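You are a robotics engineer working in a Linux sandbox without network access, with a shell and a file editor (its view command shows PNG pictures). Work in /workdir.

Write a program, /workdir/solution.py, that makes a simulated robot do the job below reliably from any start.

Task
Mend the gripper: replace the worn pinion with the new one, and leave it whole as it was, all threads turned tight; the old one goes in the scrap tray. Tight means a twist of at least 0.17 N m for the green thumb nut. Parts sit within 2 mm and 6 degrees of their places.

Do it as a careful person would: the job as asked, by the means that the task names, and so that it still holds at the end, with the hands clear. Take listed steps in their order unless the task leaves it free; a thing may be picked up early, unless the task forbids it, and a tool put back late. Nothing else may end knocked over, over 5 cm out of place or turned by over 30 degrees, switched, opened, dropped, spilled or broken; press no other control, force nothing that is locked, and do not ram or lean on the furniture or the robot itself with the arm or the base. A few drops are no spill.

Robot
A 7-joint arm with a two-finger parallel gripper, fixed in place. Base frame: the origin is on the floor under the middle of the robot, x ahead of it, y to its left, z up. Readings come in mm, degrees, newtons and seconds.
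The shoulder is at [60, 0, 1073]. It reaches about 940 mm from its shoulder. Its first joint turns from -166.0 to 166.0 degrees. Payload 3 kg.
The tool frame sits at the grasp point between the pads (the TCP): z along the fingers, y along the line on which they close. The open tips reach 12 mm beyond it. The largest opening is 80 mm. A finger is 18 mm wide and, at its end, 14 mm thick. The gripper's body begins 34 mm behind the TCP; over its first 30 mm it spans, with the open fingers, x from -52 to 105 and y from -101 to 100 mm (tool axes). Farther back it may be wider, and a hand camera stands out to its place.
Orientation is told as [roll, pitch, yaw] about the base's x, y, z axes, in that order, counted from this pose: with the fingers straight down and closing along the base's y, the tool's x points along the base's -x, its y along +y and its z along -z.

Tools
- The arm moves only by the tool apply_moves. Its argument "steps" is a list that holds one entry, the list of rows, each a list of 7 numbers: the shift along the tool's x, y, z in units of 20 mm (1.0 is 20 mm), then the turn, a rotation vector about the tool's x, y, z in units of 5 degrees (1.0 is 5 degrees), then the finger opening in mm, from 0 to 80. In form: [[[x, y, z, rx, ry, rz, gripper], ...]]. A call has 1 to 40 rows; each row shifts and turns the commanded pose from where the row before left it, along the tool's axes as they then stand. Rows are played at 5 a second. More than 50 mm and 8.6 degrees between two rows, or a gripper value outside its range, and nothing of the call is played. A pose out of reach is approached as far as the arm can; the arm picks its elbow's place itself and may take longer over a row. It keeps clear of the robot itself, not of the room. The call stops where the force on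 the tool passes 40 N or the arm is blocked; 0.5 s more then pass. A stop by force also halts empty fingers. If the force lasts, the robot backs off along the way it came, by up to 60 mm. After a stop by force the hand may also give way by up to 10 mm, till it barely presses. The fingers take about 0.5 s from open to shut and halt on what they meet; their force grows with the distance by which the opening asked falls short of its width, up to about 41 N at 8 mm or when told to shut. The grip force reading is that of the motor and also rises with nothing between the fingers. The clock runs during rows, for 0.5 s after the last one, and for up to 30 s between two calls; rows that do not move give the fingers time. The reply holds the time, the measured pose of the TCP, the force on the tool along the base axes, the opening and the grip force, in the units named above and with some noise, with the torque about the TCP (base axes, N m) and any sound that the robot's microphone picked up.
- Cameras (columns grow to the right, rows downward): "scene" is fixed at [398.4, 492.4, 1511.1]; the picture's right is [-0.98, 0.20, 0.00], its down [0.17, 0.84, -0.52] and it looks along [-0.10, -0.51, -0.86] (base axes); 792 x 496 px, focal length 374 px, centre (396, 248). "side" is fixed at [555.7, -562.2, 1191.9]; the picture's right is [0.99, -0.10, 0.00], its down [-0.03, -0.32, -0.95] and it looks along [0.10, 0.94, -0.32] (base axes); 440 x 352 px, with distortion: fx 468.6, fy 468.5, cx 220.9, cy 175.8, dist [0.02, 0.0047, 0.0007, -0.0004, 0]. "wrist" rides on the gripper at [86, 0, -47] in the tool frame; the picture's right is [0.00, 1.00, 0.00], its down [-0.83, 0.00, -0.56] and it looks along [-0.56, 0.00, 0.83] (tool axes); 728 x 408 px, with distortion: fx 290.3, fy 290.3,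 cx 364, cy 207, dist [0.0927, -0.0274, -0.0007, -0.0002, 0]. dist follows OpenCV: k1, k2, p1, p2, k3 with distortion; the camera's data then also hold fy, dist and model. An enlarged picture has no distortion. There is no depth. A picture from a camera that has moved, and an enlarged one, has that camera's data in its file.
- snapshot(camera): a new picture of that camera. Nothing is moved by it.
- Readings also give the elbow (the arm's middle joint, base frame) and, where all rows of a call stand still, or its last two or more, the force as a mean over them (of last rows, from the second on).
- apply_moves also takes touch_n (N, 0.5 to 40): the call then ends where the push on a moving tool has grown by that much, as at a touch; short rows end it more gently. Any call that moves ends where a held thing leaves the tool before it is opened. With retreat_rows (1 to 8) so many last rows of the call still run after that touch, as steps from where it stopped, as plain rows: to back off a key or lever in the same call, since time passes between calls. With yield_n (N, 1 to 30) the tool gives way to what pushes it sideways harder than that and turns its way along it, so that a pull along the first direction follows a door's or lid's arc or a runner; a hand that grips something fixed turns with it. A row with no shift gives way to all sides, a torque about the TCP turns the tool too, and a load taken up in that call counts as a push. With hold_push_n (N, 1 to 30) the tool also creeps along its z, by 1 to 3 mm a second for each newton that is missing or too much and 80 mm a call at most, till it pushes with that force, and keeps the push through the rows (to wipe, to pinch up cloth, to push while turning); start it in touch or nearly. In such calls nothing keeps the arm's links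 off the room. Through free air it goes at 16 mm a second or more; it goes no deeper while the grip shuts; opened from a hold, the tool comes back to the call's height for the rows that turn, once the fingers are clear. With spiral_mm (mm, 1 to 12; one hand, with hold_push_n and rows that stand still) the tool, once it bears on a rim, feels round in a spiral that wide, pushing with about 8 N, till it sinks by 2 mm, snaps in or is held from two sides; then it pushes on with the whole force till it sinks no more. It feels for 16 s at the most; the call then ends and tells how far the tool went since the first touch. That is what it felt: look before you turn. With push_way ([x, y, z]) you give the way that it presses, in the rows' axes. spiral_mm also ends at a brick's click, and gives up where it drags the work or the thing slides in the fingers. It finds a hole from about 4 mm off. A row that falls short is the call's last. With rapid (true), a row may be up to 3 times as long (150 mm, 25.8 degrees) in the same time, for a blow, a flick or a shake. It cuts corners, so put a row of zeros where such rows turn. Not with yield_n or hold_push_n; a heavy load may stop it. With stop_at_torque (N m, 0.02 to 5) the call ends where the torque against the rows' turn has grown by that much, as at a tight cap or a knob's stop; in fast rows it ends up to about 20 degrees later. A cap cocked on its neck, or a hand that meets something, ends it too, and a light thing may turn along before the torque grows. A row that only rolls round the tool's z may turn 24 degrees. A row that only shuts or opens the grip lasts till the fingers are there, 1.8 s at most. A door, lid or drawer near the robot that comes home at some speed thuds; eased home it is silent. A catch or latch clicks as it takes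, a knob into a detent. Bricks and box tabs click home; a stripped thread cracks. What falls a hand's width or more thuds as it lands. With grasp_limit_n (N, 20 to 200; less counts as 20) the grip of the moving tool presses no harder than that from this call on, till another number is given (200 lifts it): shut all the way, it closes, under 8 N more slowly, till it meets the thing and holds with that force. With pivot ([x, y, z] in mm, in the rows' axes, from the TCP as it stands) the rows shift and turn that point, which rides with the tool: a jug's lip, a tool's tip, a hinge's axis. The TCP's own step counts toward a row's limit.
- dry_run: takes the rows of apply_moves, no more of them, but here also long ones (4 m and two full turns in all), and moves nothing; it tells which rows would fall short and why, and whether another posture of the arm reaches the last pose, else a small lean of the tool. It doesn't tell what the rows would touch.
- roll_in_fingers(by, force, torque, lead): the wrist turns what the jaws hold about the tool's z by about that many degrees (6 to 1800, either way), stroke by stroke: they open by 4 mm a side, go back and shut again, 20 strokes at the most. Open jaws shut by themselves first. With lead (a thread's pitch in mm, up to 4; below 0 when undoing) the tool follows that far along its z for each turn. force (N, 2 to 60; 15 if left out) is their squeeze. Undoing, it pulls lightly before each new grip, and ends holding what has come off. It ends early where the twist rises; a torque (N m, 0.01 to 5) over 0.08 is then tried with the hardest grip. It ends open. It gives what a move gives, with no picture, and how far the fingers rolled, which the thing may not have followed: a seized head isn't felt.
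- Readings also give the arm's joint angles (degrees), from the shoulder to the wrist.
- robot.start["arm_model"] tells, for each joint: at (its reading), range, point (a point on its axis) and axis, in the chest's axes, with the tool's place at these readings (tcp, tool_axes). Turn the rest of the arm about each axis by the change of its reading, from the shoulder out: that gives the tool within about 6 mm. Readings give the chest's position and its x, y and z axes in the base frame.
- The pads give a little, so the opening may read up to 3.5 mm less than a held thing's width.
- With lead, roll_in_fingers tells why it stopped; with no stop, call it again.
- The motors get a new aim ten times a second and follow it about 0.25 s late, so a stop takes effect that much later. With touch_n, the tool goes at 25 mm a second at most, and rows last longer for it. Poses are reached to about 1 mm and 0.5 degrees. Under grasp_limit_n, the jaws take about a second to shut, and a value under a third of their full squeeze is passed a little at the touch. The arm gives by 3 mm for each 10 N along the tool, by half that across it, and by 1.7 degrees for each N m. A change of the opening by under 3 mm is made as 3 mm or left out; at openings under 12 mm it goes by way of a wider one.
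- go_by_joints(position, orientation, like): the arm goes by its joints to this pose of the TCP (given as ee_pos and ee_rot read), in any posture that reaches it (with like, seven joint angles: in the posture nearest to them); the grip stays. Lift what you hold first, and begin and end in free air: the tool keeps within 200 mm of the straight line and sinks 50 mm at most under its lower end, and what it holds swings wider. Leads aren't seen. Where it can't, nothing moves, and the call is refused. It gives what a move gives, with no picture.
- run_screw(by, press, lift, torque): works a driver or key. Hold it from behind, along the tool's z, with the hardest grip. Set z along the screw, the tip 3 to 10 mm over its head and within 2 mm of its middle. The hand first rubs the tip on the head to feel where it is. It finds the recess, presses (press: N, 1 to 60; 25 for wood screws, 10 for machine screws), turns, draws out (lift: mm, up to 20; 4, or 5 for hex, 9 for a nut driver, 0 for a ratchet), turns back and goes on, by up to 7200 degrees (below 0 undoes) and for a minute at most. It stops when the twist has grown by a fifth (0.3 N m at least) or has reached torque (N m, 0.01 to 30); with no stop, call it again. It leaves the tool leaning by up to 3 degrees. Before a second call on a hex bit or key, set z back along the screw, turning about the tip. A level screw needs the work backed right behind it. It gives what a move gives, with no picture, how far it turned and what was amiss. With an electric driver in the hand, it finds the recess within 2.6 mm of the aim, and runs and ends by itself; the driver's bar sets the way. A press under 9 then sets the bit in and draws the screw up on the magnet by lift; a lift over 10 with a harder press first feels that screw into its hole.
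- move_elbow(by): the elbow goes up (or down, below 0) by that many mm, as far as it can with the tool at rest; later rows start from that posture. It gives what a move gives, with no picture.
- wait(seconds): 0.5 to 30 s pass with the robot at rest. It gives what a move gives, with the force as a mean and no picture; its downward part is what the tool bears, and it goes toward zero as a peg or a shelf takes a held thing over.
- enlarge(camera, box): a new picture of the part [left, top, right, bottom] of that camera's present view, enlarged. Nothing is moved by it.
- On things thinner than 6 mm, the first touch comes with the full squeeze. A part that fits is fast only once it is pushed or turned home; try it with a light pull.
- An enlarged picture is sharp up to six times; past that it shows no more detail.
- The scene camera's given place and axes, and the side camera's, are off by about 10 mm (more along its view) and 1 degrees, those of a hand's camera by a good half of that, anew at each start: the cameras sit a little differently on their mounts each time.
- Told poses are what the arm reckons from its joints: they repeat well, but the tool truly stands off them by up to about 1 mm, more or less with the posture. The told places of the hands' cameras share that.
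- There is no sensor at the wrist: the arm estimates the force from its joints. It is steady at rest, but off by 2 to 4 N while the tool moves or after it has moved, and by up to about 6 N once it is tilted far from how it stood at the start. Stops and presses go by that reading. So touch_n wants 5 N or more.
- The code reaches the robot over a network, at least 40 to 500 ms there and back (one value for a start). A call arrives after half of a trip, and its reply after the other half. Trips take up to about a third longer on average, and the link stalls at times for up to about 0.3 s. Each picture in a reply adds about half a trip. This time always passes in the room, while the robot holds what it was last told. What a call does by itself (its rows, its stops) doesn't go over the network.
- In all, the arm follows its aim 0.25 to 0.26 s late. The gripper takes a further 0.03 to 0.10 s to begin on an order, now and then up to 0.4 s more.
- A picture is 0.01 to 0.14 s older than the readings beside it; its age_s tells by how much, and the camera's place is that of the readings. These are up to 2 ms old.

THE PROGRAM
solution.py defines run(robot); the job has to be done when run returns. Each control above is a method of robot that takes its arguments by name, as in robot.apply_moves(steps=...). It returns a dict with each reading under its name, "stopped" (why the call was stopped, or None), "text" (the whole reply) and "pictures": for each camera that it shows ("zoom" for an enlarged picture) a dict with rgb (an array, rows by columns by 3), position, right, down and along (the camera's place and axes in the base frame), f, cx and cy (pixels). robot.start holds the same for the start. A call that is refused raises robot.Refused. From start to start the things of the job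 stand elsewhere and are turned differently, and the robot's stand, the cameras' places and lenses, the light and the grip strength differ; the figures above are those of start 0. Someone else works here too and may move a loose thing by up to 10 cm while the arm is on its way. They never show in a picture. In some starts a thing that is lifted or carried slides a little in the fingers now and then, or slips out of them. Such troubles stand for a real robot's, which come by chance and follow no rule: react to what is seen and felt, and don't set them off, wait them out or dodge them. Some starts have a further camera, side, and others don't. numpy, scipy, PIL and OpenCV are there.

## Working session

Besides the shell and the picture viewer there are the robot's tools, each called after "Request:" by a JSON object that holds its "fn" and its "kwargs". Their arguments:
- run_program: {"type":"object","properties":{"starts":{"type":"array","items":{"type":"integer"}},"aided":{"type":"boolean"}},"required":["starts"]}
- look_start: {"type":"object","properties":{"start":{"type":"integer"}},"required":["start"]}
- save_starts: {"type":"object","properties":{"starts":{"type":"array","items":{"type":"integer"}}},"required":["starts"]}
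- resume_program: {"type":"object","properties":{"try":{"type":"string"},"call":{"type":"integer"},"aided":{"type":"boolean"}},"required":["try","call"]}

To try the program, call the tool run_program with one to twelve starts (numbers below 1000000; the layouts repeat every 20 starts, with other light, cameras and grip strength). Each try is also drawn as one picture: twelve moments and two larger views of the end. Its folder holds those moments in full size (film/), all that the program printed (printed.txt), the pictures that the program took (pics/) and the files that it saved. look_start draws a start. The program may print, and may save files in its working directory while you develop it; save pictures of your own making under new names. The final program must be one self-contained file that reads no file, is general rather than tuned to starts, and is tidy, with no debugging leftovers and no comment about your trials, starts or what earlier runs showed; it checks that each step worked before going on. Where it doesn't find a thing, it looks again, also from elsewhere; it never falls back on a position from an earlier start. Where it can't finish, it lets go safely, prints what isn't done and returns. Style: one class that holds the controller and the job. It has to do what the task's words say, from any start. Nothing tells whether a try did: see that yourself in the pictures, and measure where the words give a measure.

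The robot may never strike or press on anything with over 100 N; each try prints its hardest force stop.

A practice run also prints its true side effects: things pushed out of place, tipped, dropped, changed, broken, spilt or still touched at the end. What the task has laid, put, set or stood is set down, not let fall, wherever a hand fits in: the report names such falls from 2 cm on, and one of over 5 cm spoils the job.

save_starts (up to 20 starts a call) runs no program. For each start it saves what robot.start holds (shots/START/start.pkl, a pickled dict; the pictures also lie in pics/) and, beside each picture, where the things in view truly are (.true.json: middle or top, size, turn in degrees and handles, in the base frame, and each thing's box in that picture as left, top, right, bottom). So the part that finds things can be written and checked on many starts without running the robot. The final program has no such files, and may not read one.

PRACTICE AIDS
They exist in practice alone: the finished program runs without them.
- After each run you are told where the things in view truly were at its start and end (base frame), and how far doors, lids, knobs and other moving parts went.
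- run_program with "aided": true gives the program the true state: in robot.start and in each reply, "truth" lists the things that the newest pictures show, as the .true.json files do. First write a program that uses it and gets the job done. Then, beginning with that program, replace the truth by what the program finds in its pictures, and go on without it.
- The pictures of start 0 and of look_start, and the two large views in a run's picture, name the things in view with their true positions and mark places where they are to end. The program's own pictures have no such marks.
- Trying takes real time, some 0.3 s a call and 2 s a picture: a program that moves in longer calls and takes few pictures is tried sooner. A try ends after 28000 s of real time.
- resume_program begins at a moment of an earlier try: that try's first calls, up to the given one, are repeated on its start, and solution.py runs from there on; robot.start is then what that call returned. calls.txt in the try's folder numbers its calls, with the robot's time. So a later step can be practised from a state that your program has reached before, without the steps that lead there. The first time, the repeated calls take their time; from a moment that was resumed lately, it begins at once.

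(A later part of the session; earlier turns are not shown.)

```bash
cd /workdir; cat > short.py <<'EOF'
import sys,re
for l in open(sys.argv[1]):
    l=l.rstrip()
    for a,b in (('ee_pos: ','p'),('ee_rot: ','r'),('contact_force: ','F'),('mean force: ','Fm'),('moment: ','M'),('grip_width: ','w'),('finger_force: ','g'),('joint angles: ','q'),("joints allow a turn about the tool's z of: ",'al'),(' | stopped None',''),(', ',' '),('; ',' '),('t: ','')): l=l.replace(a,b)
    if len(sys.argv)<3: l=re.sub(r'q\[[^\]]*\]|al\[[^\]]*\]','',l)
    print(l[:400])
EOF
python3 short.py runs/006*/printed.txt q
```

```text
go | 187.3 p[527.7 188.2 882.1] r[0.4 -0.5 -104.6] F[0.2 -0.5 -0.3] M[0.04 0.04 0.19] w23.3 g18.4 q[-47.0 29.4 67.4 133.9 -43.2 42.5 -203.3] al[350.0 -10.0]
stroke | 190.2 p[528.0 188.1 882.4] r[0.3 -0.6 -81.2] F[0.0 0.1 0.9] M[-0.13 0.09 0.2] w23.3 g18.8 q[-59.1 81.6 89.7 129.8 -84.3 84.8 -208.4] out of reach approached as far as the arm can: row 2 (row 2: joint 7 at its end (1 is at the shoulder) short by 0.0 mm and 19.0 degrees) al[330.0 0.0]
go | 191.3 p[537.8 190.5 884.1] r[0.3 -0.8 -81.4] F[-0.1 -0.1 1.0] M[0.07 0.17 0.06] w23.3 g18.6 q[-57.0 98.6 95.4 127.9 -94.2 100.1 -208.5] out of reach approached as far as the arm can: row 1 (row 1: joint 2 7 at its end (1 is at the shoulder) short by 23.0 mm and 0.0 degrees) al[320.0 0.0]
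go | 192.6 p[538.6 190.9 839.0] r[0.0 -1.3 -81.4] F[0.9 -0.9 1.3] M[0.18 0.17 0.08] w23.3 g17.4 q[-57.1 92.0 87.4 127.2 -93.7 90.2 -208.4] al[320.0 0.0] stops so far: 1 the hardest at 40 N stopped in row 3: the force on the tool passed its limit at 40 N (the readings are from after the stop) the commanded pose is now the measured one | stopped stopped in row 3: the force on the tool passed its lim
go | 193.7 p[538.3 191.3 839.0] r[0.0 -1.2 -81.4] F[0.4 -0.8 1.5] M[0.12 0.29 0.11] w23.0 g17.3 q[-57.1 91.4 87.1 127.3 -93.4 89.6 -208.4] al[320.0 0.0] stops so far: 1 the hardest at 40 N stopped in row 2: the force on the tool changed by as much as was asked the commanded pose now lies on the row's line as far along as the tool got | stopped stopped in row 2: the force on the tool changed by as 
go | 195.0 p[538.2 191.4 839.0] r[0.0 -1.2 -81.4] F[0.4 -1.0 1.3] Fm[0.42 -1.01 1.4] M[0.13 0.3 0.09] w40.1 g0.1 q[-57.1 91.4 87.1 127.3 -93.4 89.6 -208.4] al[320.0 0.0] stops so far: 1 the hardest at 40 N
   TRUTH green thumb nut [541.0 192.0 824.0] y-4.0 t22 [813.0 836.0]  green thumb nut [596.0 257.0 822.0] y-45.0 t0 [816.0 829.0]
go | 196.2 p[538.2 191.4 839.0] r[0.0 -1.2 -80.9] F[0.4 -1.0 1.6] M[0.1 0.29 0.09] w40.1 g0.2 q[-57.1 91.3 87.1 127.3 -93.4 89.6 -208.9] out of reach approached as far as the arm can: row 1 (row 1: joint 7 at its end (1 is at the shoulder) short by 9.0 mm and 7.0 degrees) al[320.0 0.0] stops so far: 1 the hardest at 40 N
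go | 197.5 p[475.6 129.2 829.4] r[0.4 -1.3 -81.2] F[0.7 0.2 1.7] M[0.01 0.18 0.18] w36.0 g0.0 q[-71.2 74.6 81.9 142.3 -87.7 73.9 -209.1] out of reach approached as far as the arm can: row 3 (row 3: joint 7 at its end (1 is at the shoulder) short by 30.0 mm and 1.0 degrees) al[330.0 0.0] stops so far: 1 the hardest at 40 N
stroke | 199.7 p[475.4 129.7 829.6] r[0.5 1.1 138.2] F[-0.1 0.7 1.4] M[-0.03 0.12 0.03] w36.0 g0.1 q[-70.8 72.1 81.4 142.3 -86.3 71.6 -68.6] al[190.0 -140.0] stops so far: 1 the hardest at 40 N
go | 201.2 p[475.8 129.5 792.9] r[0.4 1.1 138.6] F[0.9 -1.4 1.0] M[0.07 0.42 0.02] w36.0 g0.0 q[-68.4 72.8 75.6 141.0 -90.9 68.5 -67.8] al[180.0 -140.0] stops so far: 2 the hardest at 40 N stopped in row 4: the force on the tool passed its limit at 40 N (the readings are from after the stop) the commanded pose is now the measured one | stopped stopped in row 4: the force on the tool passed its lim
go | 203.3 p[475.8 129.5 793.0] r[0.5 1.1 138.6] F[1.1 -1.3 1.0] Fm[1.11 -1.35 0.99] M[0.09 0.45 0.01] w0.0 g6.3 q[-68.3 72.8 75.6 141.0 -90.8 68.6 -67.8] al[180.0 -140.0] stops so far: 2 the hardest at 40 N
stroke | 205.6 p[474.6 129.5 793.0] r[0.7 -1.7 -79.7] F[-0.3 -0.3 0.9] M[0.03 0.17 0.01] w0.0 g6.0 q[-66.1 65.2 73.5 141.3 -87.7 61.9 -209.0] out of reach approached as far as the arm can: row 7 (row 7: joint 7 at its end (1 is at the shoulder) short by 1.0 mm and 16.0 degrees) al[330.0 0.0] stops so far: 2 the hardest at 40 N
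go | 207.1 p[474.7 129.8 796.0] r[0.7 -1.7 -79.8] F[-0.3 -0.2 0.5] Fm[-0.19 -0.28 0.62] M[-0.03 0.24 -0.04] w0.0 g6.5 q[-66.9 67.0 74.6 141.4 -88.3 63.8 -209.0] al[330.0 0.0] stops so far: 2 the hardest at 40 N
go | 207.9 p[474.8 129.6 794.0] r[0.7 -1.7 -79.8] F[0.2 -0.4 1.5] M[0.07 0.17 0.07] w0.0 g5.9 q[-66.8 67.0 74.2 141.3 -88.5 63.7 -208.9] al[330.0 0.0] stops so far: 2 the hardest at 40 N
go | 209.0 p[474.8 129.5 794.1] r[0.7 -1.7 -79.8] F[0.2 -0.3 1.6] Fm[0.19 -0.37 1.52] M[0.08 0.17 0.08] w34.1 g0.1 q[-66.8 67.0 74.2 141.3 -88.5 63.7 -208.9] al[330.0 0.0] stops so far: 2 the hardest at 40 N
stroke | 212.1 p[474.8 129.7 794.1] r[-1.7 -0.7 9.6] F[1.0 -0.4 0.1] M[0.08 0.41 0.15] w34.1 g0.1 q[-65.6 63.4 73.1 141.4 -86.5 60.3 61.5] al[60.0 -270.0] stops so far: 2 the hardest at 40 N
go | 214.4 p[474.6 129.7 794.2] r[-1.6 -0.8 9.9] F[0.3 -0.5 0.2] Fm[0.37 -0.51 0.13] M[0.02 0.34 0.14] w0.0 g23.5 q[-65.6 63.4 73.1 141.4 -86.6 60.2 61.3] al[60.0 -270.0] stops so far: 2 the hardest at 40 N
stroke | 217.5 p[475.4 130.1 793.9] r[0.5 -1.6 -79.4] F[0.6 -0.4 1.2] M[0.1 -0.02 0.15] w0.0 g23.9 q[-66.6 67.4 74.2 141.1 -88.3 64.0 -209.5] al[330.0 0.0] stops so far: 2 the hardest at 40 N
go | 219.0 p[474.6 129.7 796.4] r[0.7 -1.6 -79.9] F[0.4 -0.5 0.7] Fm[0.38 -0.46 0.71] M[0.13 0.17 0.01] w0.0 g23.8 q[-67.4 68.6 75.1 141.4 -88.9 65.3 -209.0] al[330.0 0.0] stops so far: 2 the hardest at 40 N
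go | 219.9 p[474.6 129.3 794.6] r[0.6 -1.6 -79.9] F[0.8 -0.5 1.2] M[0.15 0.17 -0.01] w0.0 g23.8 q[-67.3 68.6 74.8 141.3 -89.1 65.2 -208.9] al[330.0 0.0] stops so far: 2 the hardest at 40 N
go | 221.0 p[474.6 129.5 794.6] r[0.6 -1.6 -79.9] F[0.7 -0.5 1.3] Fm[0.75 -0.51 1.33] M[0.14 0.16 -0.01] w34.1 g0.1 q[-67.3 68.6 74.8 141.3 -89.1 65.2 -208.9] al[330.0 0.0] stops so far: 2 the hardest at 40 N
stroke | 224.1 p[475.0 129.6 794.8] r[-1.6 -1.0 9.7] F[0.6 -0.6 1.3] M[-0.03 0.08 0.08] w34.1 g0.1 q[-66.8 66.8 74.3 141.5 -88.6 63.3 61.7] al[60.0 -270.0] stops so far: 2 the hardest at 40 N
go | 226.1 p[474.9 129.6 794.7] r[-1.6 -0.9 10.1] F[0.4 -0.5 1.2] Fm[0.43 -0.5 1.19] M[-0.03 0.04 -0.01] w0.0 g23.6 q[-66.8 66.8 74.3 141.5 -88.5 63.3 61.3] al[60.0 -270.0] stops so far: 2 the hardest at 40 N
stroke | 229.2 p[475.2 129.6 794.3] r[0.6 -1.7 -79.6] F[0.9 -0.7 0.7] M[0.12 0.08 -0.1] w0.0 g24.1 q[-67.2 68.7 74.8 141.2 -89.2 65.3 -209.2] al[330.0 0.0] stops so far: 2 the hardest at 40 N
go | 230.7 p[474.9 130.2 797.3] r[0.7 -1.8 -80.2] F[0.3 -1.2 0.9] Fm[0.36 -1.11 0.9] M[0.05 0.18 0.15] w0.0 g23.7 q[-67.6 69.5 75.5 141.4 -89.4 66.4 -208.6] al[320.0 0.0] stops so far: 2 the hardest at 40 N
go | 231.6 p[475.0 129.9 795.5] r[0.7 -1.8 -80.2] F[0.5 -1.1 1.2] M[-0.02 0.23 0.11] w0.0 g23.5 q[-67.5 69.6 75.3 141.3 -89.6 66.3 -208.5] al[320.0 0.0] stops so far: 2 the hardest at 40 N
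go | 232.7 p[475.0 130.0 795.5] r[0.7 -1.8 -80.2] F[0.4 -1.2 1.2] Fm[0.36 -1.16 1.24] M[-0.03 0.22 0.11] w34.1 g0.1 q[-67.5 69.6 75.3 141.3 -89.6 66.3 -208.5] al[320.0 0.0] stops so far: 2 the hardest at 40 N
stroke | 235.9 p[475.1 130.0 795.8] r[-1.8 -0.8 9.7] F[-0.1 -1.5 1.1] M[0.16 -0.01 0.24] w34.1 g0.1 q[-67.4 68.9 75.1 141.4 -89.4 65.6 61.7] al[50.0 -270.0] stops so far: 2 the hardest at 40 N
go | 237.9 p[475.1 129.9 795.9] r[-1.8 -0.8 9.9] F[-0.3 -1.7 1.2] Fm[-0.26 -1.72 1.19] M[0.2 -0.03 0.25] w0.0 g22.8 q[-67.4 68.9 75.1 141.4 -89.4 65.6 61.5] al[50.0 -270.0] stops so far: 2 the hardest at 40 N
stroke | 241.0 p[474.2 129.9 795.3] r[0.8 -1.6 -79.5] F[0.9 -0.7 -0.1] M[0.16 0.29 0.1] w0.0 g22.8 q[-67.8 69.8 75.2 141.5 -89.9 66.3 -209.1] al[320.0 0.0] stops so far: 2 the hardest at 40 N
go | 242.5 p[474.4 129.9 797.9] r[0.8 -1.6 -80.1] F[0.7 -0.3 -0.5] Fm[0.68 -0.32 -0.51] M[0.15 0.21 0.07] w0.0 g22.9 q[-67.9 69.6 75.7 141.6 -89.5 66.4 -208.6] al[320.0 0.0] stops so far: 2 the hardest at 40 N
go | 243.4 p[474.4 129.9 796.3] r[0.8 -1.6 -80.1] F[0.8 -0.6 -0.6] M[-0.02 0.25 0.1] w0.0 g23.0 q[-68.0 70.4 75.6 141.5 -90.1 67.0 -208.6] al[320.0 0.0] stops so far: 2 the hardest at 40 N
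go | 244.5 p[474.5 129.9 796.3] r[0.8 -1.6 -80.1] F[0.8 -0.8 -0.5] Fm[0.87 -0.81 -0.53] M[-0.01 0.25 0.11] w34.1 g0.1 q[-68.0 70.4 75.6 141.5 -90.1 66.9 -208.6] al[320.0 0.0] stops so far: 2 the hardest at 40 N
stroke | 247.7 p[474.7 129.3 796.5] r[-1.7 -0.7 10.0] F[-0.3 -0.5 0.4] M[-0.19 0.23 0.07] w34.1 g0.1 q[-68.1 70.6 75.7 141.4 -90.0 67.3 61.2] al[50.0 -270.0] stops so far: 2 the hardest at 40 N
go | 249.6 p[474.8 129.5 796.7] r[-1.7 -0.7 10.1] F[-0.2 -0.5 0.5] Fm[-0.18 -0.59 0.5] M[-0.15 0.24 0.11] w0.0 g23.2 q[-68.0 70.6 75.7 141.4 -89.9 67.3 61.1] al[50.0 -270.0] stops so far: 2 the hardest at 40 N
stroke | 252.7 p[474.9 129.7 796.5] r[0.8 -1.6 -79.5] F[0.6 -1.1 0.3] M[0.09 0.28 0.12] w0.0 g23.1 q[-68.0 70.3 75.6 141.4 -89.9 66.8 -209.3] al[320.0 0.0] stops so far: 2 the hardest at 40 N
go | 254.1 p[474.9 129.9 798.7] r[0.8 -1.7 -80.0] F[0.0 -0.9 0.2] Fm[-0.02 -0.87 0.21] M[0.0 0.27 0.1] w0.0 g23.3 q[-68.1 70.1 75.9 141.5 -89.6 66.9 -208.8] al[320.0 0.0] stops so far: 2 the hardest at 40 N
go | 255.0 p[474.7 129.7 796.9] r[0.8 -1.7 -80.0] F[-0.1 -0.9 0.6] M[0.1 0.22 -0.01] w0.0 g23.6 q[-68.0 70.2 75.6 141.5 -89.9 66.8 -208.7] al[320.0 0.0] stops so far: 2 the hardest at 40 N
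go | 256.1 p[474.7 129.8 796.9] r[0.8 -1.6 -80.0] F[-0.2 -0.9 0.6] Fm[-0.17 -0.91 0.63] M[0.1 0.2 -0.01] w34.1 g0.0 q[-67.9 70.2 75.6 141.5 -89.9 66.8 -208.7] al[320.0 0.0] stops so far: 2 the hardest at 40 N
stroke | 259.2 p[474.6 129.4 797.2] r[-1.8 -0.8 9.7] F[0.6 -0.4 0.6] M[0.2 0.13 0.21] w34.1 g0.0 q[-68.1 70.8 75.9 141.5 -90.2 67.6 61.6] al[50.0 -270.0] stops so far: 2 the hardest at 40 N
go | 261.5 p[475.0 129.2 797.0] r[-1.8 -0.8 9.9] F[0.7 -0.4 0.3] Fm[0.68 -0.33 0.33] M[0.13 0.11 0.23] w0.0 g23.1 q[-68.2 70.8 75.9 141.5 -90.2 67.5 61.3] al[50.0 -270.0] stops so far: 2 the hardest at 40 N
stroke | 264.7 p[474.9 129.9 796.9] r[0.9 -1.7 -79.6] F[-0.1 -0.3 0.7] M[-0.11 0.1 0.08] w0.0 g23.1 q[-68.1 70.6 75.7 141.5 -90.2 67.2 -209.0] al[320.0 0.0] stops so far: 2 the hardest at 40 N
go | 266.1 p[474.8 129.9 799.5] r[0.9 -1.7 -80.0] F[0.2 -0.3 0.1] Fm[0.16 -0.3 0.18] M[0.03 0.14 0.07] w0.0 g23.0 q[-68.2 70.4 76.1 141.6 -89.8 67.3 -208.8] al[320.0 0.0] stops so far: 2 the hardest at 40 N
go | 267.0 p[474.9 129.8 797.8] r[0.9 -1.7 -80.0] F[0.5 -0.2 0.2] M[-0.07 0.34 0.11] w0.0 g23.0 q[-68.1 70.4 75.8 141.5 -90.0 67.1 -208.7] al[320.0 0.0] stops so far: 2 the hardest at 40 N
go | 268.1 p[474.9 129.9 797.8] r[0.9 -1.7 -80.0] F[0.5 -0.3 0.2] Fm[0.43 -0.25 0.2] M[-0.07 0.33 0.12] w34.1 g0.1 q[-68.1 70.5 75.8 141.5 -90.0 67.1 -208.7] al[320.0 0.0] stops so far: 2 the hardest at 40 N
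stroke | 271.2 p[474.5 130.1 798.1] r[-1.6 -0.8 9.8] F[1.6 0.2 1.0] M[0.02 0.26 -0.01] w34.1 g0.0 q[-68.4 71.6 76.2 141.6 -90.4 68.2 61.5] al[50.0 -270.0] stops so far: 2 the hardest at 40 N
go | 273.2 p[474.4 129.7 798.1] r[-1.6 -0.8 10.0] F[1.4 0.2 1.0] Fm[1.42 0.18 0.96] M[0.06 0.23 -0.03] w0.0 g0.0 q[-68.5 71.6 76.2 141.6 -90.4 68.2 61.3] al[50.0 -270.0] stops so far: 2 the hardest at 40 N
stroke | 276.3 p[474.9 129.8 797.7] r[0.7 -1.9 -79.6] F[0.5 -0.6 2.0] M[-0.05 0.2 0.06] w0.0 g0.0 q[-68.0 70.7 75.9 141.5 -90.0 67.6 -209.0] al[320.0 0.0] stops so far: 2 the hardest at 40 N
go | 277.8 p[474.3 129.7 800.3] r[0.8 -1.9 -80.0] F[0.2 -0.4 1.2] Fm[0.24 -0.4 1.29] M[0.1 0.23 -0.01] w0.0 g0.1 q[-68.3 70.5 76.3 141.7 -89.8 67.6 -208.7] al[330.0 0.0] stops so far: 2 the hardest at 40 N
   TRUTH green thumb nut [500.0 97.0 730.0] y100.0 t180 [724.0 737.0]  green thumb nut [596.0 257.0 822.0] y-45.0 t0 [816.0 829.0]
```

```bash
cd /workdir; cat > lib.py <<'EOF'
import numpy as np, cv2, pickle
from scipy.spatial.transform import Rotation as Rot
R0=np.diag([-1.,1.,-1.])
def rmat(rpy): return Rot.from_euler('xyz',rpy,degrees=True).as_matrix()@R0
Rz=lambda y:Rot.from_euler('z',y,degrees=True).as_matrix()
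def proj(pic,P):
    d=np.array(P,float)-pic['position']; x=d@pic['right']/(d@pic['along']); y=d@pic['down']/(d@pic['along'])
    k=pic.get('dist')
    if k is not None:
        r2=x*x+y*y; f=1+k[0]*r2+k[1]*r2*r2; x,y=x*f,y*f
    return np.array([pic['cx']+pic['f']*x,pic['cy']+pic['f']*y])
class Arm:
    def __init__(s,robot,g=80):
        s.r=robot; s.last=robot.start; s.g=g; s.sync(); s.tr=None
    def log(s,tag,r):
        s.last=r
        print(tag,'|','; '.join(l for l in r['text'].split('\n') if not l.startswith(('chest','elbow'))))
    def sync(s):
        r=s.last; s.p=np.array(r['ee_pos'],float); s.R=rmat(r['ee_rot'])
        g=np.degrees(np.arctan2(s.p[1],s.p[0]-60))-r['joint angles'][6]
        s.yaw=r['ee_rot'][2]+360*np.round((g-r['ee_rot'][2])/360); s.tilt=np.array(r['ee_rot'][:2])
    def go(s,p=None,yaw=None,g=None,tilt=(0,0),step=45,hold=0,tag='go',**kw):
        p=s.p if p is None else np.array(p,float); yaw=s.yaw if yaw is None else yaw; g=s.g if g is None else g; tilt=np.array(tilt,float)
        n=max(1,int(np.ceil(max(np.linalg.norm(p-s.p)/step,np.hypot(yaw-s.yaw,np.linalg.norm(tilt-s.tilt))/8.4))))
        rows=[];Rc=s.R
        for i in range(1,n+1):
            Rn=rmat([*(s.tilt+(tilt-s.tilt)*i/n),s.yaw+(yaw-s.yaw)*i/n])
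            rows.append([float(x) for x in (*(Rc.T@(p-s.p)/n/20),*(Rot.from_matrix(Rc.T@Rn).as_rotvec(degrees=True)/5),g)]); Rc=Rn
        rows+=[[0,0,0,0,0,0,g]]*hold
        for i in range(0,len(rows),40):
            r=s.r.apply_moves(steps=[rows[i:i+40]],**kw); s.log(tag,r)
            if r['stopped']: break
        s.g=g
        if 'out of reach' in r['text'] or (r['stopped'] and not ('touch_n' in kw or 'stop_at_torque' in kw)): raise RuntimeError('stopped')
        if r['stopped'] or 'hold_push_n' in kw or 'yield_n' in kw: s.sync()
        else: s.p=p;s.R=Rc;s.yaw=yaw;s.tilt=tilt
        return r
    def spin(s,yaw,g=None,pre=0,post=0,rate=24,**kw):
        g=s.g if g is None else g
        d=s.yaw-yaw; n=int(np.ceil(abs(d)/rate))
        r=s.r.apply_moves(steps=[[[0,0,0,0,0,0,g]]*pre+[[0,0,0,0,0,float(d/n/5),g]]*n+[[0,0,0,0,0,0,g]]*post],**kw); s.log('spin',r)
        s.R=s.R@Rz(d); s.yaw=yaw; s.g=g
        if 'out of reach' in r['text']: raise RuntimeError('reach')
        if r['stopped']: s.sync()
        return r
    def keep(s,name,pic):
        cv2.imwrite(name+'.png',pic['rgb'][...,::-1])
        pickle.dump(dict(pic=pic,pos=s.last['ee_pos'],rot=s.last['ee_rot'],truth=s.tr),open(name+'.pkl','wb'))
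    def snap(s,name,cam='wrist'):
        r=s.r.snapshot(camera=cam); s.tr=r.get('truth'); s.keep(name,r['pictures'][cam]); return r['pictures'][cam]
    def zoom(s,name,box,cam='wrist'):
        r=s.r.enlarge(camera=cam,box=[int(b) for b in box]); s.tr=r.get('truth'); s.keep(name,r['pictures']['zoom']); return r['pictures']['zoom']
    def zoom_at(a,name,P,half=45):
        pic=dict(position=a.p+a.R@np.array([85.6,0,-48.2]),right=a.R@[0,1,0],down=a.R@[-.8266,0,-.5628],along=a.R@[-.5628,0,.8266],f=290.3,cx=364,cy=207,dist=[.0927,-.0274])
        q=proj(pic,P); x0=np.clip(q[0]-half*1.78,0,728-half*3.56); y0=np.clip(q[1]-half,0,408-2*half)
        return a.zoom(name,[x0,y0,x0+half*3.56,y0+2*half])
    def tp(a,names=None):
        print('   TRUTH',' ; '.join(f"{t['name']} {t.get('centre')} y{t.get('yaw')} t{t.get('tilt')} {t.get('foot_top_z')}" for t in a.tr if 'centre' in t and 'USB' not in t['name'] and 'leaf' not in t['name'] and (names is None or any(n in t['name'] for n in names))))
EOF
cat > e4.py <<'EOF'
def run(robot):
    a=Arm(robot,0); print(a.yaw)
    c=np.array([562,223,810.]); yaw=45; u=Rz(yaw)@[1,0,0]; v=Rz(yaw)@[0,1,0]
    a.go(a.p+[0,0,40],step=10)
    a.spin(45)
    a.zoom_at('nut_in_hand',a.p+[0,0,-5])
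    r=robot.go_by_joints(position=[528,189,900],orientation=[0,0,45],like=[22,11,0,136,0,32,-23]); a.log('gbj',r); a.sync()
    spot=c+v*170+u*0; spot[2]=750
    a.go(np.r_[spot[:2],900],135)
    a.go(spot)
    a.go(spot-[0,0,25],step=5,touch_n=5)
    a.go(g=40,hold=1)
    a.zoom_at('nut_table',a.p+[0,0,-5]); a.tp(['nut'])
    a.go(np.r_[spot[:2],900])
    n=c+u*48
    a.go(np.r_[n[:2],880],45,g=36)
    a.zoom_at('stud',c-u*48+[0,0,10])
    az=25
    a.spin(az-90)
    a.go(np.r_[n[:2],830],step=15)
    for k in range(10):
        a.go(g=0,grasp_limit_n=25)
        a.spin(az+180)
        a.go(a.p+[0,0,2.5],hold=3)
        if k>=6: a.snap(f'k{k}'); a.tp(['nut'])
        if a.last['contact_force'][2]>-3 and k>5: break
        a.go(a.p-[0,0,1.75])
        a.spin(az-90,g=34,pre=1)
EOF
cat lib.py e4.py > solution.py
```

```text
(no output)
```

Request:
{"fn": "resume_program", "kwargs": {"try": "005_start1", "call": 25, "aided": true}}

```text
start 1: the program ran to its end; ended at 276 s after 48 calls; force stops 0; side effects: gr nut1 is still touched; picture: runs/007_start1/film.png
truly, at the start (base frame, mm): gripper jaw middle [575.0, 221.0, 811.0], turned -45.0 degrees; gripper jaw middle [549.0, 225.0, 811.0], turned 135.0 degrees; pinion middle [436.0, 186.0, 731.0], turned 126.0 degrees; gripper bridge middle [562.0, 223.0, 810.0], turned -45.0 degrees; green thumb nut middle [528.0, 189.0, 822.0], turned -45.0 degrees; green thumb nut middle [596.0, 257.0, 822.0], turned -45.0 degrees; worn pinion middle [562.0, 223.0, 789.0], turned -45.0 degrees; scrap top [513.0, 98.0, 724.0], turned 95.0 degrees; scrap tray middle [513.0, 98.0, 734.0], turned 95.0 degrees; USB cable connector middle [629.0, -195.0, 723.0], turned -135.0 degrees
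truly, at the end (base frame, mm): gripper jaw middle [575.0, 221.0, 811.0], turned -45.0 degrees; gripper jaw middle [549.0, 225.0, 811.0], turned 135.0 degrees; pinion middle [436.0, 186.0, 731.0], turned 126.0 degrees; gripper bridge middle [562.0, 223.0, 810.0], turned -45.0 degrees; green thumb nut middle [441.0, 343.0, 726.0], turned -140.0 degrees; green thumb nut middle [596.0, 257.0, 827.0], turned 41.0 degrees; worn pinion middle [562.0, 223.0, 789.0], turned -45.0 degrees; scrap top [513.0, 98.0, 724.0], turned 95.0 degrees; scrap tray middle [513.0, 98.0, 734.0], turned 95.0 degrees; gripper leaflet middle [873.0, 372.0, 853.0], turned -54.0 degrees
 force: [-0.73, -0.24, 0.99]; moment: [0.08, 0.21, 0.19]; grip_width: 22.8; finger_force: 23.5; joint angles: [43.4, 29.7, -17.6, 117.1, 14.8, 35.2, 80.6]; joints allow a turn about the tool's z of: [60.0, -330.0]
spin | t: 264.0; ee_pos: [597.1, 257.0, 834.8]; ee_rot: [0.2, 0.3, -154.4]; contact_force: [1.9, -3.6, 0.6]; moment: [0.1, 0.17, 0.0]; grip_width: 22.8; finger_force: 23.4; joint angles: [-6.7, 33.4, 32.5, 116.3, -29.0, 38.0, -160.8]; joints allow a turn about the tool's z of: [330.0, -60.0]
go | t: 265.5; ee_pos: [597.1, 257.0, 834.8]; ee_rot: [0.1, 0.2, -154.4]; contact_force: [3.4, -2.9, -3.7]; mean force: [3.44, -2.92, -3.84]; moment: [0.13, 0.16, 0.0]; grip_width: 22.8; finger_force: 23.3; joint angles: [-6.7, 33.4, 32.5, 116.2, -28.9, 38.1, -160.9]; joints allow a turn about the tool's z of: [330.0, -60.0]
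go | t: 266.4; ee_pos: [597.1, 257.0, 834.8]; ee_rot: [0.1, 0.2, -154.4]; contact_force: [2.0, -3.5, 0.7]; moment: [0.12, 0.2, -0.01]; grip_width: 22.8; finger_force: 23.9; joint angles: [-6.7, 33.4, 32.5, 116.2, -28.9, 38.1, -160.8]; joints allow a turn about the tool's z of: [330.0, -60.0]
spin | t: 269.7; ee_pos: [596.4, 256.6, 835.5]; ee_rot: [0.3, 0.0, -65.3]; contact_force: [0.2, -0.7, 1.2]; moment: [0.18, 0.23, -0.05]; grip_width: 33.6; finger_force: 0.1; joint angles: [43.0, 29.4, -17.3, 117.4, 14.7, 35.0, 81.0]; joints allow a turn about the tool's z of: [60.0, -330.0]
go | t: 270.9; ee_pos: [596.2, 256.8, 835.4]; ee_rot: [0.2, 0.0, -64.9]; contact_force: [0.0, -0.3, 1.4]; mean force: [0.11, -0.35, 1.26]; moment: [0.12, 0.32, 0.02]; grip_width: 22.8; finger_force: 23.6; joint angles: [42.9, 29.4, -17.2, 117.3, 14.6, 35.1, 80.7]; joints allow a turn about the tool's z of: [60.0, -330.0]
spin | t: 274.2; ee_pos: [596.5, 256.6, 836.0]; ee_rot: [0.2, 0.0, -154.5]; contact_force: [3.0, -3.1, 2.0]; moment: [0.1, 0.19, 0.07]; grip_width: 22.8; finger_force: 23.1; joint angles: [-6.8, 33.3, 32.7, 116.2, -28.8, 38.4, -160.9]; joints allow a turn about the tool's z of: [330.0, -60.0]
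go | t: 275.7; ee_pos: [596.5, 256.6, 836.0]; ee_rot: [0.2, 0.0, -154.5]; contact_force: [4.6, -1.4, -2.7]; mean force: [4.58, -1.41, -2.74]; moment: [0.04, 0.1, 0.07]; grip_width: 22.8; finger_force: 23.2; joint angles: [-6.8, 33.3, 32.7, 116.3, -28.8, 38.4, -160.8]; joints allow a turn about the tool's z of: [330.0, -60.0]
   TRUTH green thumb nut [441.0, 343.0, 726.0] y-140.0 t0 [720.0, 733.0] ; green thumb nut [596.0, 257.0, 827.0] y41.0 t0 [821.0, 834.0]
```

```bash
cd /workdir; python3 short.py runs/007*/printed.txt q | cut -c1-210
```

```text
255.4
go | 187.3 p[527.9 188.0 882.2] r[0.1 -0.1 -104.6] F[0.1 -0.5 -0.3] M[0.04 0.04 0.19] w23.3 g18.1 q[-47.4 29.8 67.6 133.9 -43.1 42.5 -203.6] al[350.0 -10.0]
spin | 190.1 p[527.8 188.2 881.8] r[0.1 0.0 45.3] F[0.3 0.6 -0.4] M[-0.06 0.14 0.13] w23.3 g18.3 q[-11.3 12.9 32.3 136.4 -12.5 33.3 -14.6] al[140.0 -220.0]
gbj | 192.4 p[528.3 189.3 900.5] r[-0.1 0.2 44.8] F[1.1 -0.4 0.6] M[0.09 0.09 0.09] w23.3 g18.2 q[22.5 8.5 -0.4 136.2 -0.2 35.4 -22.6]
go | 195.3 p[440.6 342.6 900.3] r[-0.3 -0.1 135.1] F[0.3 -1.7 1.0] M[0.15 0.27 0.01] w23.3 g18.3 q[25.7 9.7 16.0 135.1 -4.4 35.3 -90.0] al[210.0 -120.0]
go | 196.8 p[440.8 342.7 750.2] r[-0.3 -0.2 134.9] F[-0.6 -0.7 0.2] M[0.18 0.06 0.13] w23.3 g18.1 q[32.1 31.6 7.8 131.8 -13.4 17.0 -83.3] al[250.0 -160.0]
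go | 198.4 p[440.9 343.6 734.8] r[-0.2 -0.2 135.0] F[-1.3 -0.3 2.3] M[0.13 0.15 0.24] w23.3 g18.2 q[32.7 34.0 7.1 130.8 -14.2 15.6 -82.7] al[260.0 -160.0] stopped in row 5: the force on the tool changed by as m
go | 199.5 p[441.0 343.6 734.8] r[-0.3 -0.2 135.0] F[-1.0 -0.3 1.7] M[0.12 0.14 0.23] w40.3 g0.2 q[32.7 34.0 7.1 130.8 -14.2 15.6 -82.7] al[260.0 -160.0]
   TRUTH green thumb nut [441.0 343.0 726.0] y-140.0 t0 [720.0 733.0]  green thumb nut [596.0 257.0 822.0] y-45.0 t0 [816.0 829.0]
go | 201.3 p[441.5 343.0 899.9] r[-0.1 -0.1 135.3] F[0.8 -0.7 0.5] M[0.13 0.51 0.11] w40.3 g0.1 q[25.0 10.1 16.7 134.7 -4.7 35.7 -90.1] al[210.0 -120.0]
go | 204.2 p[596.2 257.4 880.7] r[0.0 0.0 44.9] F[-0.9 -0.1 1.1] M[-0.03 0.16 0.1] w36.2 g0.0 q[28.0 22.9 -2.4 117.7 1.5 39.4 -20.2] al[170.0 -220.0]
spin | 206.3 p[596.2 257.0 881.1] r[0.3 0.0 -65.1] F[-1.1 -0.2 1.6] M[-0.05 0.04 0.08] w36.2 g0.0 q[44.6 24.1 -19.4 117.7 12.2 39.8 82.5] al[60.0 -330.0]
go | 207.8 p[596.4 257.2 831.3] r[0.3 0.0 -64.9] F[1.1 -0.2 1.0] M[0.1 0.24 0.16] w36.2 g0.0 q[44.6 30.2 -18.8 117.1 16.5 34.8 79.4] al[60.0 -330.0]
go | 209.2 p[596.2 256.6 830.8] r[0.2 0.0 -64.8] F[1.7 -0.1 0.5] Fm[0.75 -0.36 0.7] M[0.04 0.32 0.26] w22.8 g23.4 q[44.5 30.3 -18.8 117.2 16.5 34.8 79.3] al[60.0 -330.0]
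spin | 212.3 p[596.6 256.8 831.5] r[0.3 0.3 -154.2] F[1.4 -4.3 2.1] M[0.13 0.27 0.2] w22.8 g22.9 q[-6.1 33.6 31.8 116.4 -29.1 37.5 -160.8] al[330.0 -60.0]
go | 213.8 p[596.6 256.8 831.5] r[0.2 0.3 -154.3] F[4.2 -3.1 -5.2] Fm[4.01 -2.99 -5.09] M[0.19 0.27 0.17] w22.8 g23.0 q[-6.2 33.6 31.9 116.4 -29.0 37.5 -160.9] al[330.0 -60.0]
go | 214.7 p[596.6 256.8 831.5] r[0.2 0.3 -154.3] F[2.5 -3.7 0.1] M[0.16 0.27 0.2] w22.8 g22.2 q[-6.2 33.6 31.9 116.4 -29.0 37.5 -160.8] al[330.0 -60.0]
spin | 218.0 p[596.7 257.6 831.7] r[0.0 0.1 -65.0] F[0.6 -0.8 0.7] M[0.06 0.06 0.24] w33.6 g0.0 q[43.4 30.1 -17.7 116.9 15.5 35.2 80.2] al[60.0 -330.0]
go | 219.7 p[596.1 257.1 831.7] r[0.0 0.1 -64.7] F[0.4 -1.0 0.4] Fm[0.17 -1.06 0.57] M[0.14 0.23 0.16] w22.8 g23.1 q[43.3 30.0 -17.6 117.1 15.4 35.1 80.0] al[60.0 -330.0]
spin | 222.8 p[596.5 256.7 832.3] r[0.1 0.2 -154.5] F[2.0 -3.5 2.3] M[-0.05 0.13 0.06] w22.8 g22.7 q[-6.8 33.8 32.6 116.2 -29.4 37.9 -160.4] al[330.0 -60.0]
go | 224.3 p[596.5 256.7 832.3] r[0.2 0.2 -154.6] F[4.7 -2.3 -4.6] Fm[4.62 -2.4 -4.65] M[-0.03 0.11 0.04] w22.8 g22.7 q[-6.8 33.7 32.6 116.3 -29.4 37.9 -160.3] al[330.0 -60.0]
go | 225.2 p[596.5 256.7 832.3] r[0.2 0.2 -154.6] F[3.1 -3.2 0.1] M[-0.03 0.13 0.02] w22.8 g23.0 q[-6.8 33.7 32.6 116.2 -29.4 37.9 -160.3] al[330.0 -60.0]
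spin | 228.6 p[596.6 257.0 832.3] r[0.2 0.0 -65.2] F[0.2 -0.3 1.4] M[-0.03 0.19 0.14] w33.8 g0.0 q[44.5 30.1 -18.8 117.1 16.4 35.0 79.8] al[60.0 -330.0]
go | 229.9 p[596.1 257.0 831.9] r[0.1 0.0 -64.7] F[-1.3 -0.7 2.5] Fm[-0.48 -0.7 1.99] M[0.05 0.12 0.11] w22.8 g23.0 q[44.4 30.1 -18.7 117.1 16.2 35.1 79.5] al[60.0 -330.0]
spin | 233.0 p[596.5 256.8 832.7] r[0.2 0.2 -154.2] F[1.9 -2.3 0.2] M[0.03 0.25 0.23] w22.8 g22.0 q[-6.3 33.5 32.0 116.3 -28.8 37.8 -161.0] al[330.0 -60.0]
go | 234.5 p[596.5 256.7 832.7] r[0.1 0.2 -154.3] F[3.6 -1.7 -4.3] Fm[3.64 -1.63 -4.33] M[0.04 0.21 0.23] w22.8 g22.5 q[-6.3 33.5 32.0 116.3 -28.8 37.8 -161.1] al[330.0 -60.0]
go | 235.4 p[596.5 256.7 832.7] r[0.2 0.2 -154.3] F[2.1 -2.2 0.2] M[0.02 0.25 0.23] w22.8 g22.6 q[-6.3 33.5 32.0 116.3 -28.8 37.8 -161.0] al[330.0 -60.0]
spin | 239.2 p[596.3 257.5 832.8] r[0.2 0.1 -65.0] F[0.0 0.8 0.1] M[-0.11 0.32 0.18] w33.6 g0.0 q[43.2 29.8 -17.5 117.2 15.3 35.0 80.3] al[60.0 -330.0]
go | 240.5 p[595.9 257.3 832.8] r[0.0 0.2 -64.9] F[0.1 1.0 0.3] Fm[-0.18 0.9 0.49] M[-0.16 0.3 0.04] w22.8 g22.9 q[43.1 29.8 -17.4 117.2 15.2 35.1 80.2] al[60.0 -330.0]
spin | 243.6 p[597.0 256.8 833.5] r[0.2 0.3 -154.5] F[2.2 -3.9 1.2] M[0.09 0.25 0.06] w22.8 g22.2 q[-6.9 33.6 32.7 116.3 -29.4 37.9 -160.5] al[330.0 -60.0]
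go | 245.1 p[597.0 256.8 833.5] r[0.1 0.3 -154.5] F[4.9 -3.0 -5.3] Fm[4.86 -3.05 -5.22] M[0.11 0.2 0.07] w22.8 g22.5 q[-6.9 33.6 32.7 116.3 -29.3 37.9 -160.5] al[330.0 -60.0]
go | 245.9 p[597.0 256.8 833.5] r[0.1 0.3 -154.5] F[3.3 -3.9 -0.4] M[0.1 0.24 0.06] w22.8 g22.7 q[-6.9 33.6 32.7 116.3 -29.4 37.9 -160.4] al[330.0 -60.0]
spin | 249.4 p[596.3 257.4 833.2] r[0.2 -0.1 -65.2] F[0.1 -1.2 1.6] M[0.04 0.17 0.04] w33.6 g0.1 q[44.1 29.9 -18.3 117.2 15.6 35.0 80.4] al[60.0 -330.0]
go | 250.7 p[596.0 257.2 833.3] r[0.2 -0.1 -64.9] F[0.3 -1.6 1.9] Fm[0.15 -1.61 2.04] M[0.02 0.25 0.17] w22.8 g23.7 q[44.0 29.9 -18.2 117.2 15.5 35.0 80.2] al[60.0 -330.0]
spin | 253.8 p[596.9 256.9 834.1] r[0.2 0.3 -154.6] F[2.7 -3.5 1.8] M[0.05 0.11 0.11] w22.8 g23.2 q[-6.4 33.4 32.2 116.4 -28.9 37.8 -160.7] al[330.0 -60.0]
go | 255.3 p[596.9 256.9 834.1] r[0.2 0.3 -154.6] F[4.6 -3.1 -2.8] Fm[4.65 -3.12 -2.82] M[0.07 0.1 0.09] w22.8 g23.4 q[-6.4 33.3 32.2 116.4 -28.9 37.8 -160.6] al[330.0 -60.0]
go | 256.2 p[596.9 256.9 834.1] r[0.2 0.3 -154.6] F[3.2 -3.6 1.7] M[0.05 0.12 0.12] w22.8 g23.0 q[-6.4 33.3 32.1 116.4 -28.9 37.8 -160.6] al[330.0 -60.0]
spin | 259.6 p[596.6 257.9 834.7] r[0.1 -0.3 -65.1] F[0.5 -0.2 0.6] M[0.05 0.17 0.22] w33.6 g0.1 q[43.6 29.7 -17.8 117.1 14.8 35.2 81.0] al[60.0 -330.0]
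go | 260.9 p[595.6 257.7 833.9] r[0.0 -0.1 -64.8] F[-1.7 0.6 1.0] Fm[-0.73 -0.24 0.99] M[0.08 0.21 0.19] w22.8 g23.5 q[43.4 29.7 -17.6 117.1 14.8 35.2 80.6] al[60.0 -330.0]
spin | 264.0 p[597.1 257.0 834.8] r[0.2 0.3 -154.4] F[1.9 -3.6 0.6] M[0.1 0.17 0.0] w22.8 g23.4 q[-6.7 33.4 32.5 116.3 -29.0 38.0 -160.8] al[330.0 -60.0]
go | 265.5 p[597.1 257.0 834.8] r[0.1 0.2 -154.4] F[3.4 -2.9 -3.7] Fm[3.44 -2.92 -3.84] M[0.13 0.16 0.0] w22.8 g23.3 q[-6.7 33.4 32.5 116.2 -28.9 38.1 -160.9] al[330.0 -60.0]
go | 266.4 p[597.1 257.0 834.8] r[0.1 0.2 -154.4] F[2.0 -3.5 0.7] M[0.12 0.2 -0.01] w22.8 g23.9 q[-6.7 33.4 32.5 116.2 -28.9 38.1 -160.8] al[330.0 -60.0]
spin | 269.7 p[596.4 256.6 835.5] r[0.3 0.0 -65.3] F[0.2 -0.7 1.2] M[0.18 0.23 -0.05] w33.6 g0.1 q[43.0 29.4 -17.3 117.4 14.7 35.0 81.0] al[60.0 -330.0]
go | 270.9 p[596.2 256.8 835.4] r[0.2 0.0 -64.9] F[0.0 -0.3 1.4] Fm[0.11 -0.35 1.26] M[0.12 0.32 0.02] w22.8 g23.6 q[42.9 29.4 -17.2 117.3 14.6 35.1 80.7] al[60.0 -330.0]
spin | 274.2 p[596.5 256.6 836.0] r[0.2 0.0 -154.5] F[3.0 -3.1 2.0] M[0.1 0.19 0.07] w22.8 g23.1 q[-6.8 33.3 32.7 116.2 -28.8 38.4 -160.9] al[330.0 -60.0]
go | 275.7 p[596.5 256.6 836.0] r[0.2 0.0 -154.5] F[4.6 -1.4 -2.7] Fm[4.58 -1.41 -2.74] M[0.04 0.1 0.07] w22.8 g23.2 q[-6.8 33.3 32.7 116.3 -28.8 38.4 -160.8] al[330.0 -60.0]
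   TRUTH green thumb nut [441.0 343.0 726.0] y-140.0 t0 [720.0 733.0]  green thumb nut [596.0 257.0 827.0] y41.0 t0 [821.0 834.0]
```

```bash
cd /workdir; tail -4 runs/007*/calls.txt; python3 - <<'EOF'
s=open('lib.py').read()
s=s.replace("import numpy as np, cv2, pickle","import numpy as np, cv2, pickle, time\nT0=time.time()")
s=s.replace("print(tag,'|',","print(tag,round(time.time()-T0),'|',")
open('lib.py','w').write(s)
EOF
cat > e5.py <<'EOF'
def run(robot):
    a=Arm(robot,0); print(a.yaw, time.time())
    c=np.array([562,223,810.]); yaw=45; u=Rz(yaw)@[1,0,0]; v=Rz(yaw)@[0,1,0]
    az=25
    a.go(a.p+[0,0,4],hold=3)
    if a.last['contact_force'][2]<-5:
        a.go(a.p-[0,0,4])
        a.spin(az+90,g=34,pre=1); a.go(g=0); a.spin(az+180)
        a.go(a.p+[0,0,4],hold=3)
    a.go(a.p+[0,0,20],step=5,touch_n=10)
    a.go(a.p+[0,0,30])
    a.spin(45)
    a.zoom_at('nut_in_hand',a.p+[0,0,-5])
    spot=c+v*170+u*50; spot[2]=745
    a.go(np.r_[spot[:2],900],135)
    a.go(spot)
    a.go(spot-[0,0,25],step=5,touch_n=5)
    a.go(g=40,hold=1)
    a.go(np.r_[spot[:2],880])
    a.go(np.r_[c[:2],880],45,g=34)
    a.zoom_at('bridge',c,80)
    a.go(np.r_[c[:2],830],step=15)
    a.go(g=0,grasp_limit_n=30)
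    a.zoom_at('bridge_g',c,100)
    a.go(a.p+[0,0,20],step=5,touch_n=10)
    a.zoom_at('bridge_up',c,100)
    a.go(a.p+[0,0,45])
    a.zoom('bridge_side',[150,100,330,280],cam='side'); a.tp()
    spot=c+v*170-u*60
    a.go(np.r_[spot[:2],895],135)
    a.go(np.r_[spot[:2],770])
    a.go(np.r_[spot[:2],745],step=5,touch_n=5)
    a.go(g=40,hold=1)
    a.zoom_at('bridge_table',a.p,100); a.tp()
    a.go(np.r_[spot[:2],880])
    a.go(np.r_[c[:2],880],45,g=34)
    a.zoom_at('open0',c,80)
    a.zoom('open_side',[170,170,290,290],cam='side'); a.tp()
    a.go(np.r_[c[:2],870],135)
    a.zoom_at('open1',c-[0,0,10],70)
EOF
cat lib.py e5.py > solution.py
```

```text
70 270.9 s apply_moves
71 274.2 s apply_moves
72 275.7 s apply_moves
73 275.9 s snapshot
```

Request:
{"fn": "resume_program", "kwargs": {"try": "007_start1", "call": 72, "aided": true}}

```text
start 1: the program crashed; ended at 308 s after 23 calls; force stops 1, the hardest at 40 N; side effects: none; picture: runs/008_start1/film.png
truly, at the start (base frame, mm): gripper jaw middle [575.0, 221.0, 811.0], turned -45.0 degrees; gripper jaw middle [549.0, 225.0, 811.0], turned 135.0 degrees; pinion middle [436.0, 186.0, 731.0], turned 126.0 degrees; gripper bridge middle [562.0, 223.0, 810.0], turned -45.0 degrees; green thumb nut middle [528.0, 189.0, 822.0], turned -45.0 degrees; green thumb nut middle [596.0, 257.0, 822.0], turned -45.0 degrees; worn pinion middle [562.0, 223.0, 789.0], turned -45.0 degrees; scrap top [513.0, 98.0, 724.0], turned 95.0 degrees; scrap tray middle [513.0, 98.0, 734.0], turned 95.0 degrees; USB cable connector middle [629.0, -195.0, 723.0], turned -135.0 degrees
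truly, at the end (base frame, mm): gripper jaw middle [575.0, 221.0, 811.0], turned -45.0 degrees; gripper jaw middle [549.0, 225.0, 811.0], turned 135.0 degrees; pinion middle [436.0, 186.0, 731.0], turned 126.0 degrees; gripper bridge middle [560.0, 226.0, 819.0], turned -49.0 degrees; green thumb nut middle [441.0, 343.0, 726.0], turned -140.0 degrees; green thumb nut middle [596.0, 257.0, 828.0], turned 127.0 degrees; worn pinion middle [562.0, 223.0, 789.0], turned -45.0 degrees; scrap top [513.0, 98.0, 724.0], turned 95.0 degrees; scrap tray middle [513.0, 98.0, 734.0], turned 95.0 degrees; gripper leaflet middle [873.0, 372.0, 853.0], turned -54.0 degrees
1.1]; moment: [-0.02, 0.32, 0.29]; grip_width: 34.1; finger_force: 0.1; joint angles: [10.9, 17.3, 12.8, 127.5, -6.2, 35.6, -16.6]; joints allow a turn about the tool's z of: [180.0, -230.0]; stops so far: 1, the hardest at 40 N
go 332 | t: 302.6; ee_pos: [562.6, 222.6, 829.8]; ee_rot: [0.0, -0.1, 45.0]; contact_force: [-0.1, 0.4, 0.0]; moment: [-0.08, 0.01, 0.11]; grip_width: 34.1; finger_force: 0.1; joint angles: [12.0, 23.8, 11.2, 127.1, -9.0, 29.7, -14.9]; joints allow a turn about the tool's z of: [180.0, -230.0]; stops so far: 1, the hardest at 40 N
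go 333 | t: 304.1; ee_pos: [562.4, 222.5, 829.8]; ee_rot: [0.0, -0.1, 45.0]; contact_force: [-0.2, 0.3, 0.1]; mean force: [-0.21, 0.35, 0.08]; moment: [-0.08, 0.01, 0.12]; grip_width: 21.1; finger_force: 27.3; joint angles: [12.0, 23.8, 11.2, 127.2, -9.0, 29.7, -14.9]; joints allow a turn about the tool's z of: [180.0, -230.0]; stops so far: 1, the hardest at 40 N
go 337 | t: 306.0; ee_pos: [563.2, 224.0, 841.5]; ee_rot: [0.0, -0.3, 45.0]; contact_force: [1.4, 2.6, -0.2]; moment: [-0.03, 0.03, 0.1]; grip_width: 20.9; finger_force: 26.3; joint angles: [11.8, 22.3, 11.7, 127.2, -8.3, 30.8, -15.3]; joints allow a turn about the tool's z of: [180.0, -230.0]; stops so far: 1, the hardest at 40 N; stopped in row 4: the force on the tool changed by as much as was asked; the commanded pose now lies on the row's line, as far along as the tool got
go 340 | t: 307.5; ee_pos: [562.8, 222.7, 885.4]; ee_rot: [0.0, 0.2, 45.0]; contact_force: [0.4, -0.6, 0.9]; moment: [0.07, 0.3, 0.12]; grip_width: 0.0; finger_force: 3.6; joint angles: [10.9, 16.8, 12.9, 127.2, -6.4, 36.8, -16.7]; joints allow a turn about the tool's z of: [180.0, -220.0]; stops so far: 1, the hardest at 40 N; stopped in row 1: the held thing left the tool; the commanded pose is now the measured one
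Traceback (most recent call last):
  File "solution.py", line 86, in run
    a.go(a.p+[0,0,45])
    ~~~~^^^^^^^^^^^^^^
  File "solution.py", line 35, in go
    if 'out of reach' in r['text'] or (r['stopped'] and not ('touch_n' in kw or 'stop_at_torque' in kw)): raise RuntimeError('stopped')
                                                                                                          ^^^^^^^^^^^^^^^^^^^^^^^^^^^^^
RuntimeError: stopped
```

```bash
cd /workdir; python3 short.py runs/008*/printed.txt | cut -c1-400
```

```text
205.5 1798188442.8769987
go 305 | 277.2 p[596.3 256.6 836.3] r[0.1 -0.1 -154.5] F[7.5 0.1 -11.1] Fm[7.47 0.06 -11.15] M[0.06 0.14 0.07] w22.8 g23.1  
go 307 | 278.1 p[596.2 256.6 836.3] r[0.1 -0.1 -154.5] F[4.7 -1.6 -2.8] M[0.02 0.17 0.06] w22.8 g23.5  
spin 309 | 280.4 p[596.4 257.2 837.6] r[-0.2 -0.2 114.0] F[0.1 -1.0 0.8] M[-0.04 0.27 0.11] w33.6 g0.1  
go 311 | 281.6 p[595.8 257.5 837.4] r[-0.1 -0.1 114.9] F[0.0 -1.6 1.2] Fm[-0.35 -1.53 1.28] M[0.11 0.22 0.16] w22.8 g22.4  
spin 313 | 283.1 p[595.4 256.1 837.7] r[0.1 0.1 -154.9] F[-1.6 -3.1 1.1] M[-0.02 0.38 0.21] w22.8 g22.1  
go 316 | 284.6 p[595.5 256.2 837.8] r[0.0 -0.1 -155.1] F[-1.8 -3.4 -9.9] Fm[-1.05 -2.89 -9.42] M[0.07 0.37 0.21] w22.8 g23.0  
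go 318 | 285.9 p[596.3 257.5 859.6] r[0.0 0.2 -155.1] F[0.8 -0.8 0.7] M[0.11 0.32 -0.05] w6.2 g0.0   stopped in row 4: the held thing left the tool the commanded pose is now the measured one
go 319 | 286.8 p[596.7 256.9 890.1] r[0.0 0.3 -155.1] F[0.2 -0.4 0.7] M[-0.12 0.08 0.0] w0.0 g6.4  
spin 320 | 288.9 p[596.4 257.6 889.3] r[0.0 -0.2 44.4] F[0.2 -0.6 0.9] M[0.07 0.2 0.13] w0.0 g7.1  
go 323 | 292.3 p[476.5 378.9 899.8] r[0.1 -0.1 135.1] F[-0.1 -1.5 1.3] M[0.26 0.08 0.13] w0.0 g6.8  
go 325 | 293.7 p[476.7 378.7 744.1] r[0.0 -0.2 135.1] F[1.2 -0.5 1.3] M[-0.07 0.49 0.01] w0.0 g6.4  
go 326 | 295.2 p[476.9 378.5 732.5] r[0.1 -0.1 135.0] F[0.3 -1.5 1.6] M[0.07 0.16 0.07] w0.0 g7.3   stops so far: 1 the hardest at 40 N stopped in row 4: the force on the tool passed its limit at 40 N (the readings are from after the stop) the commanded pose is now the measured one
go 326 | 296.3 p[476.9 378.5 732.5] r[0.1 -0.2 135.0] F[0.5 -1.0 1.9] M[0.06 0.21 0.04] w40.1 g0.0   stops so far: 1 the hardest at 40 N
go 327 | 297.9 p[477.7 378.2 880.0] r[0.1 -0.1 135.0] F[0.9 -0.4 1.4] M[-0.05 0.27 0.24] w40.1 g0.1   stops so far: 1 the hardest at 40 N
go 330 | 300.8 p[562.1 223.0 880.0] r[0.1 -0.2 44.8] F[-0.4 0.6 1.1] M[-0.02 0.32 0.29] w34.1 g0.1   stops so far: 1 the hardest at 40 N
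go 332 | 302.6 p[562.6 222.6 829.8] r[0.0 -0.1 45.0] F[-0.1 0.4 0.0] M[-0.08 0.01 0.11] w34.1 g0.1   stops so far: 1 the hardest at 40 N
go 333 | 304.1 p[562.4 222.5 829.8] r[0.0 -0.1 45.0] F[-0.2 0.3 0.1] Fm[-0.21 0.35 0.08] M[-0.08 0.01 0.12] w21.1 g27.3   stops so far: 1 the hardest at 40 N
go 337 | 306.0 p[563.2 224.0 841.5] r[0.0 -0.3 45.0] F[1.4 2.6 -0.2] M[-0.03 0.03 0.1] w20.9 g26.3   stops so far: 1 the hardest at 40 N stopped in row 4: the force on the tool changed by as much as was asked the commanded pose now lies on the row's line as far along as the tool got
go 340 | 307.5 p[562.8 222.7 885.4] r[0.0 0.2 45.0] F[0.4 -0.6 0.9] M[0.07 0.3 0.12] w0.0 g3.6   stops so far: 1 the hardest at 40 N stopped in row 1: the held thing left the tool the commanded pose is now the measured one
Traceback (most recent call last):
  File "solution.py" line 86 in run
    a.go(a.p+[0,0,45])
    ~~~~^^^^^^^^^^^^^^
  File "solution.py" line 35 in go
    if 'out of reach' in r['text'] or (r['stopped'] and not ('touch_n' in kw or 'stop_at_torque' in kw)): raise RuntimeError('stopped')
                                                                                                          ^^^^^^^^^^^^^^^^^^^^^^^^^^^^^
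RuntimeError: stopped
```

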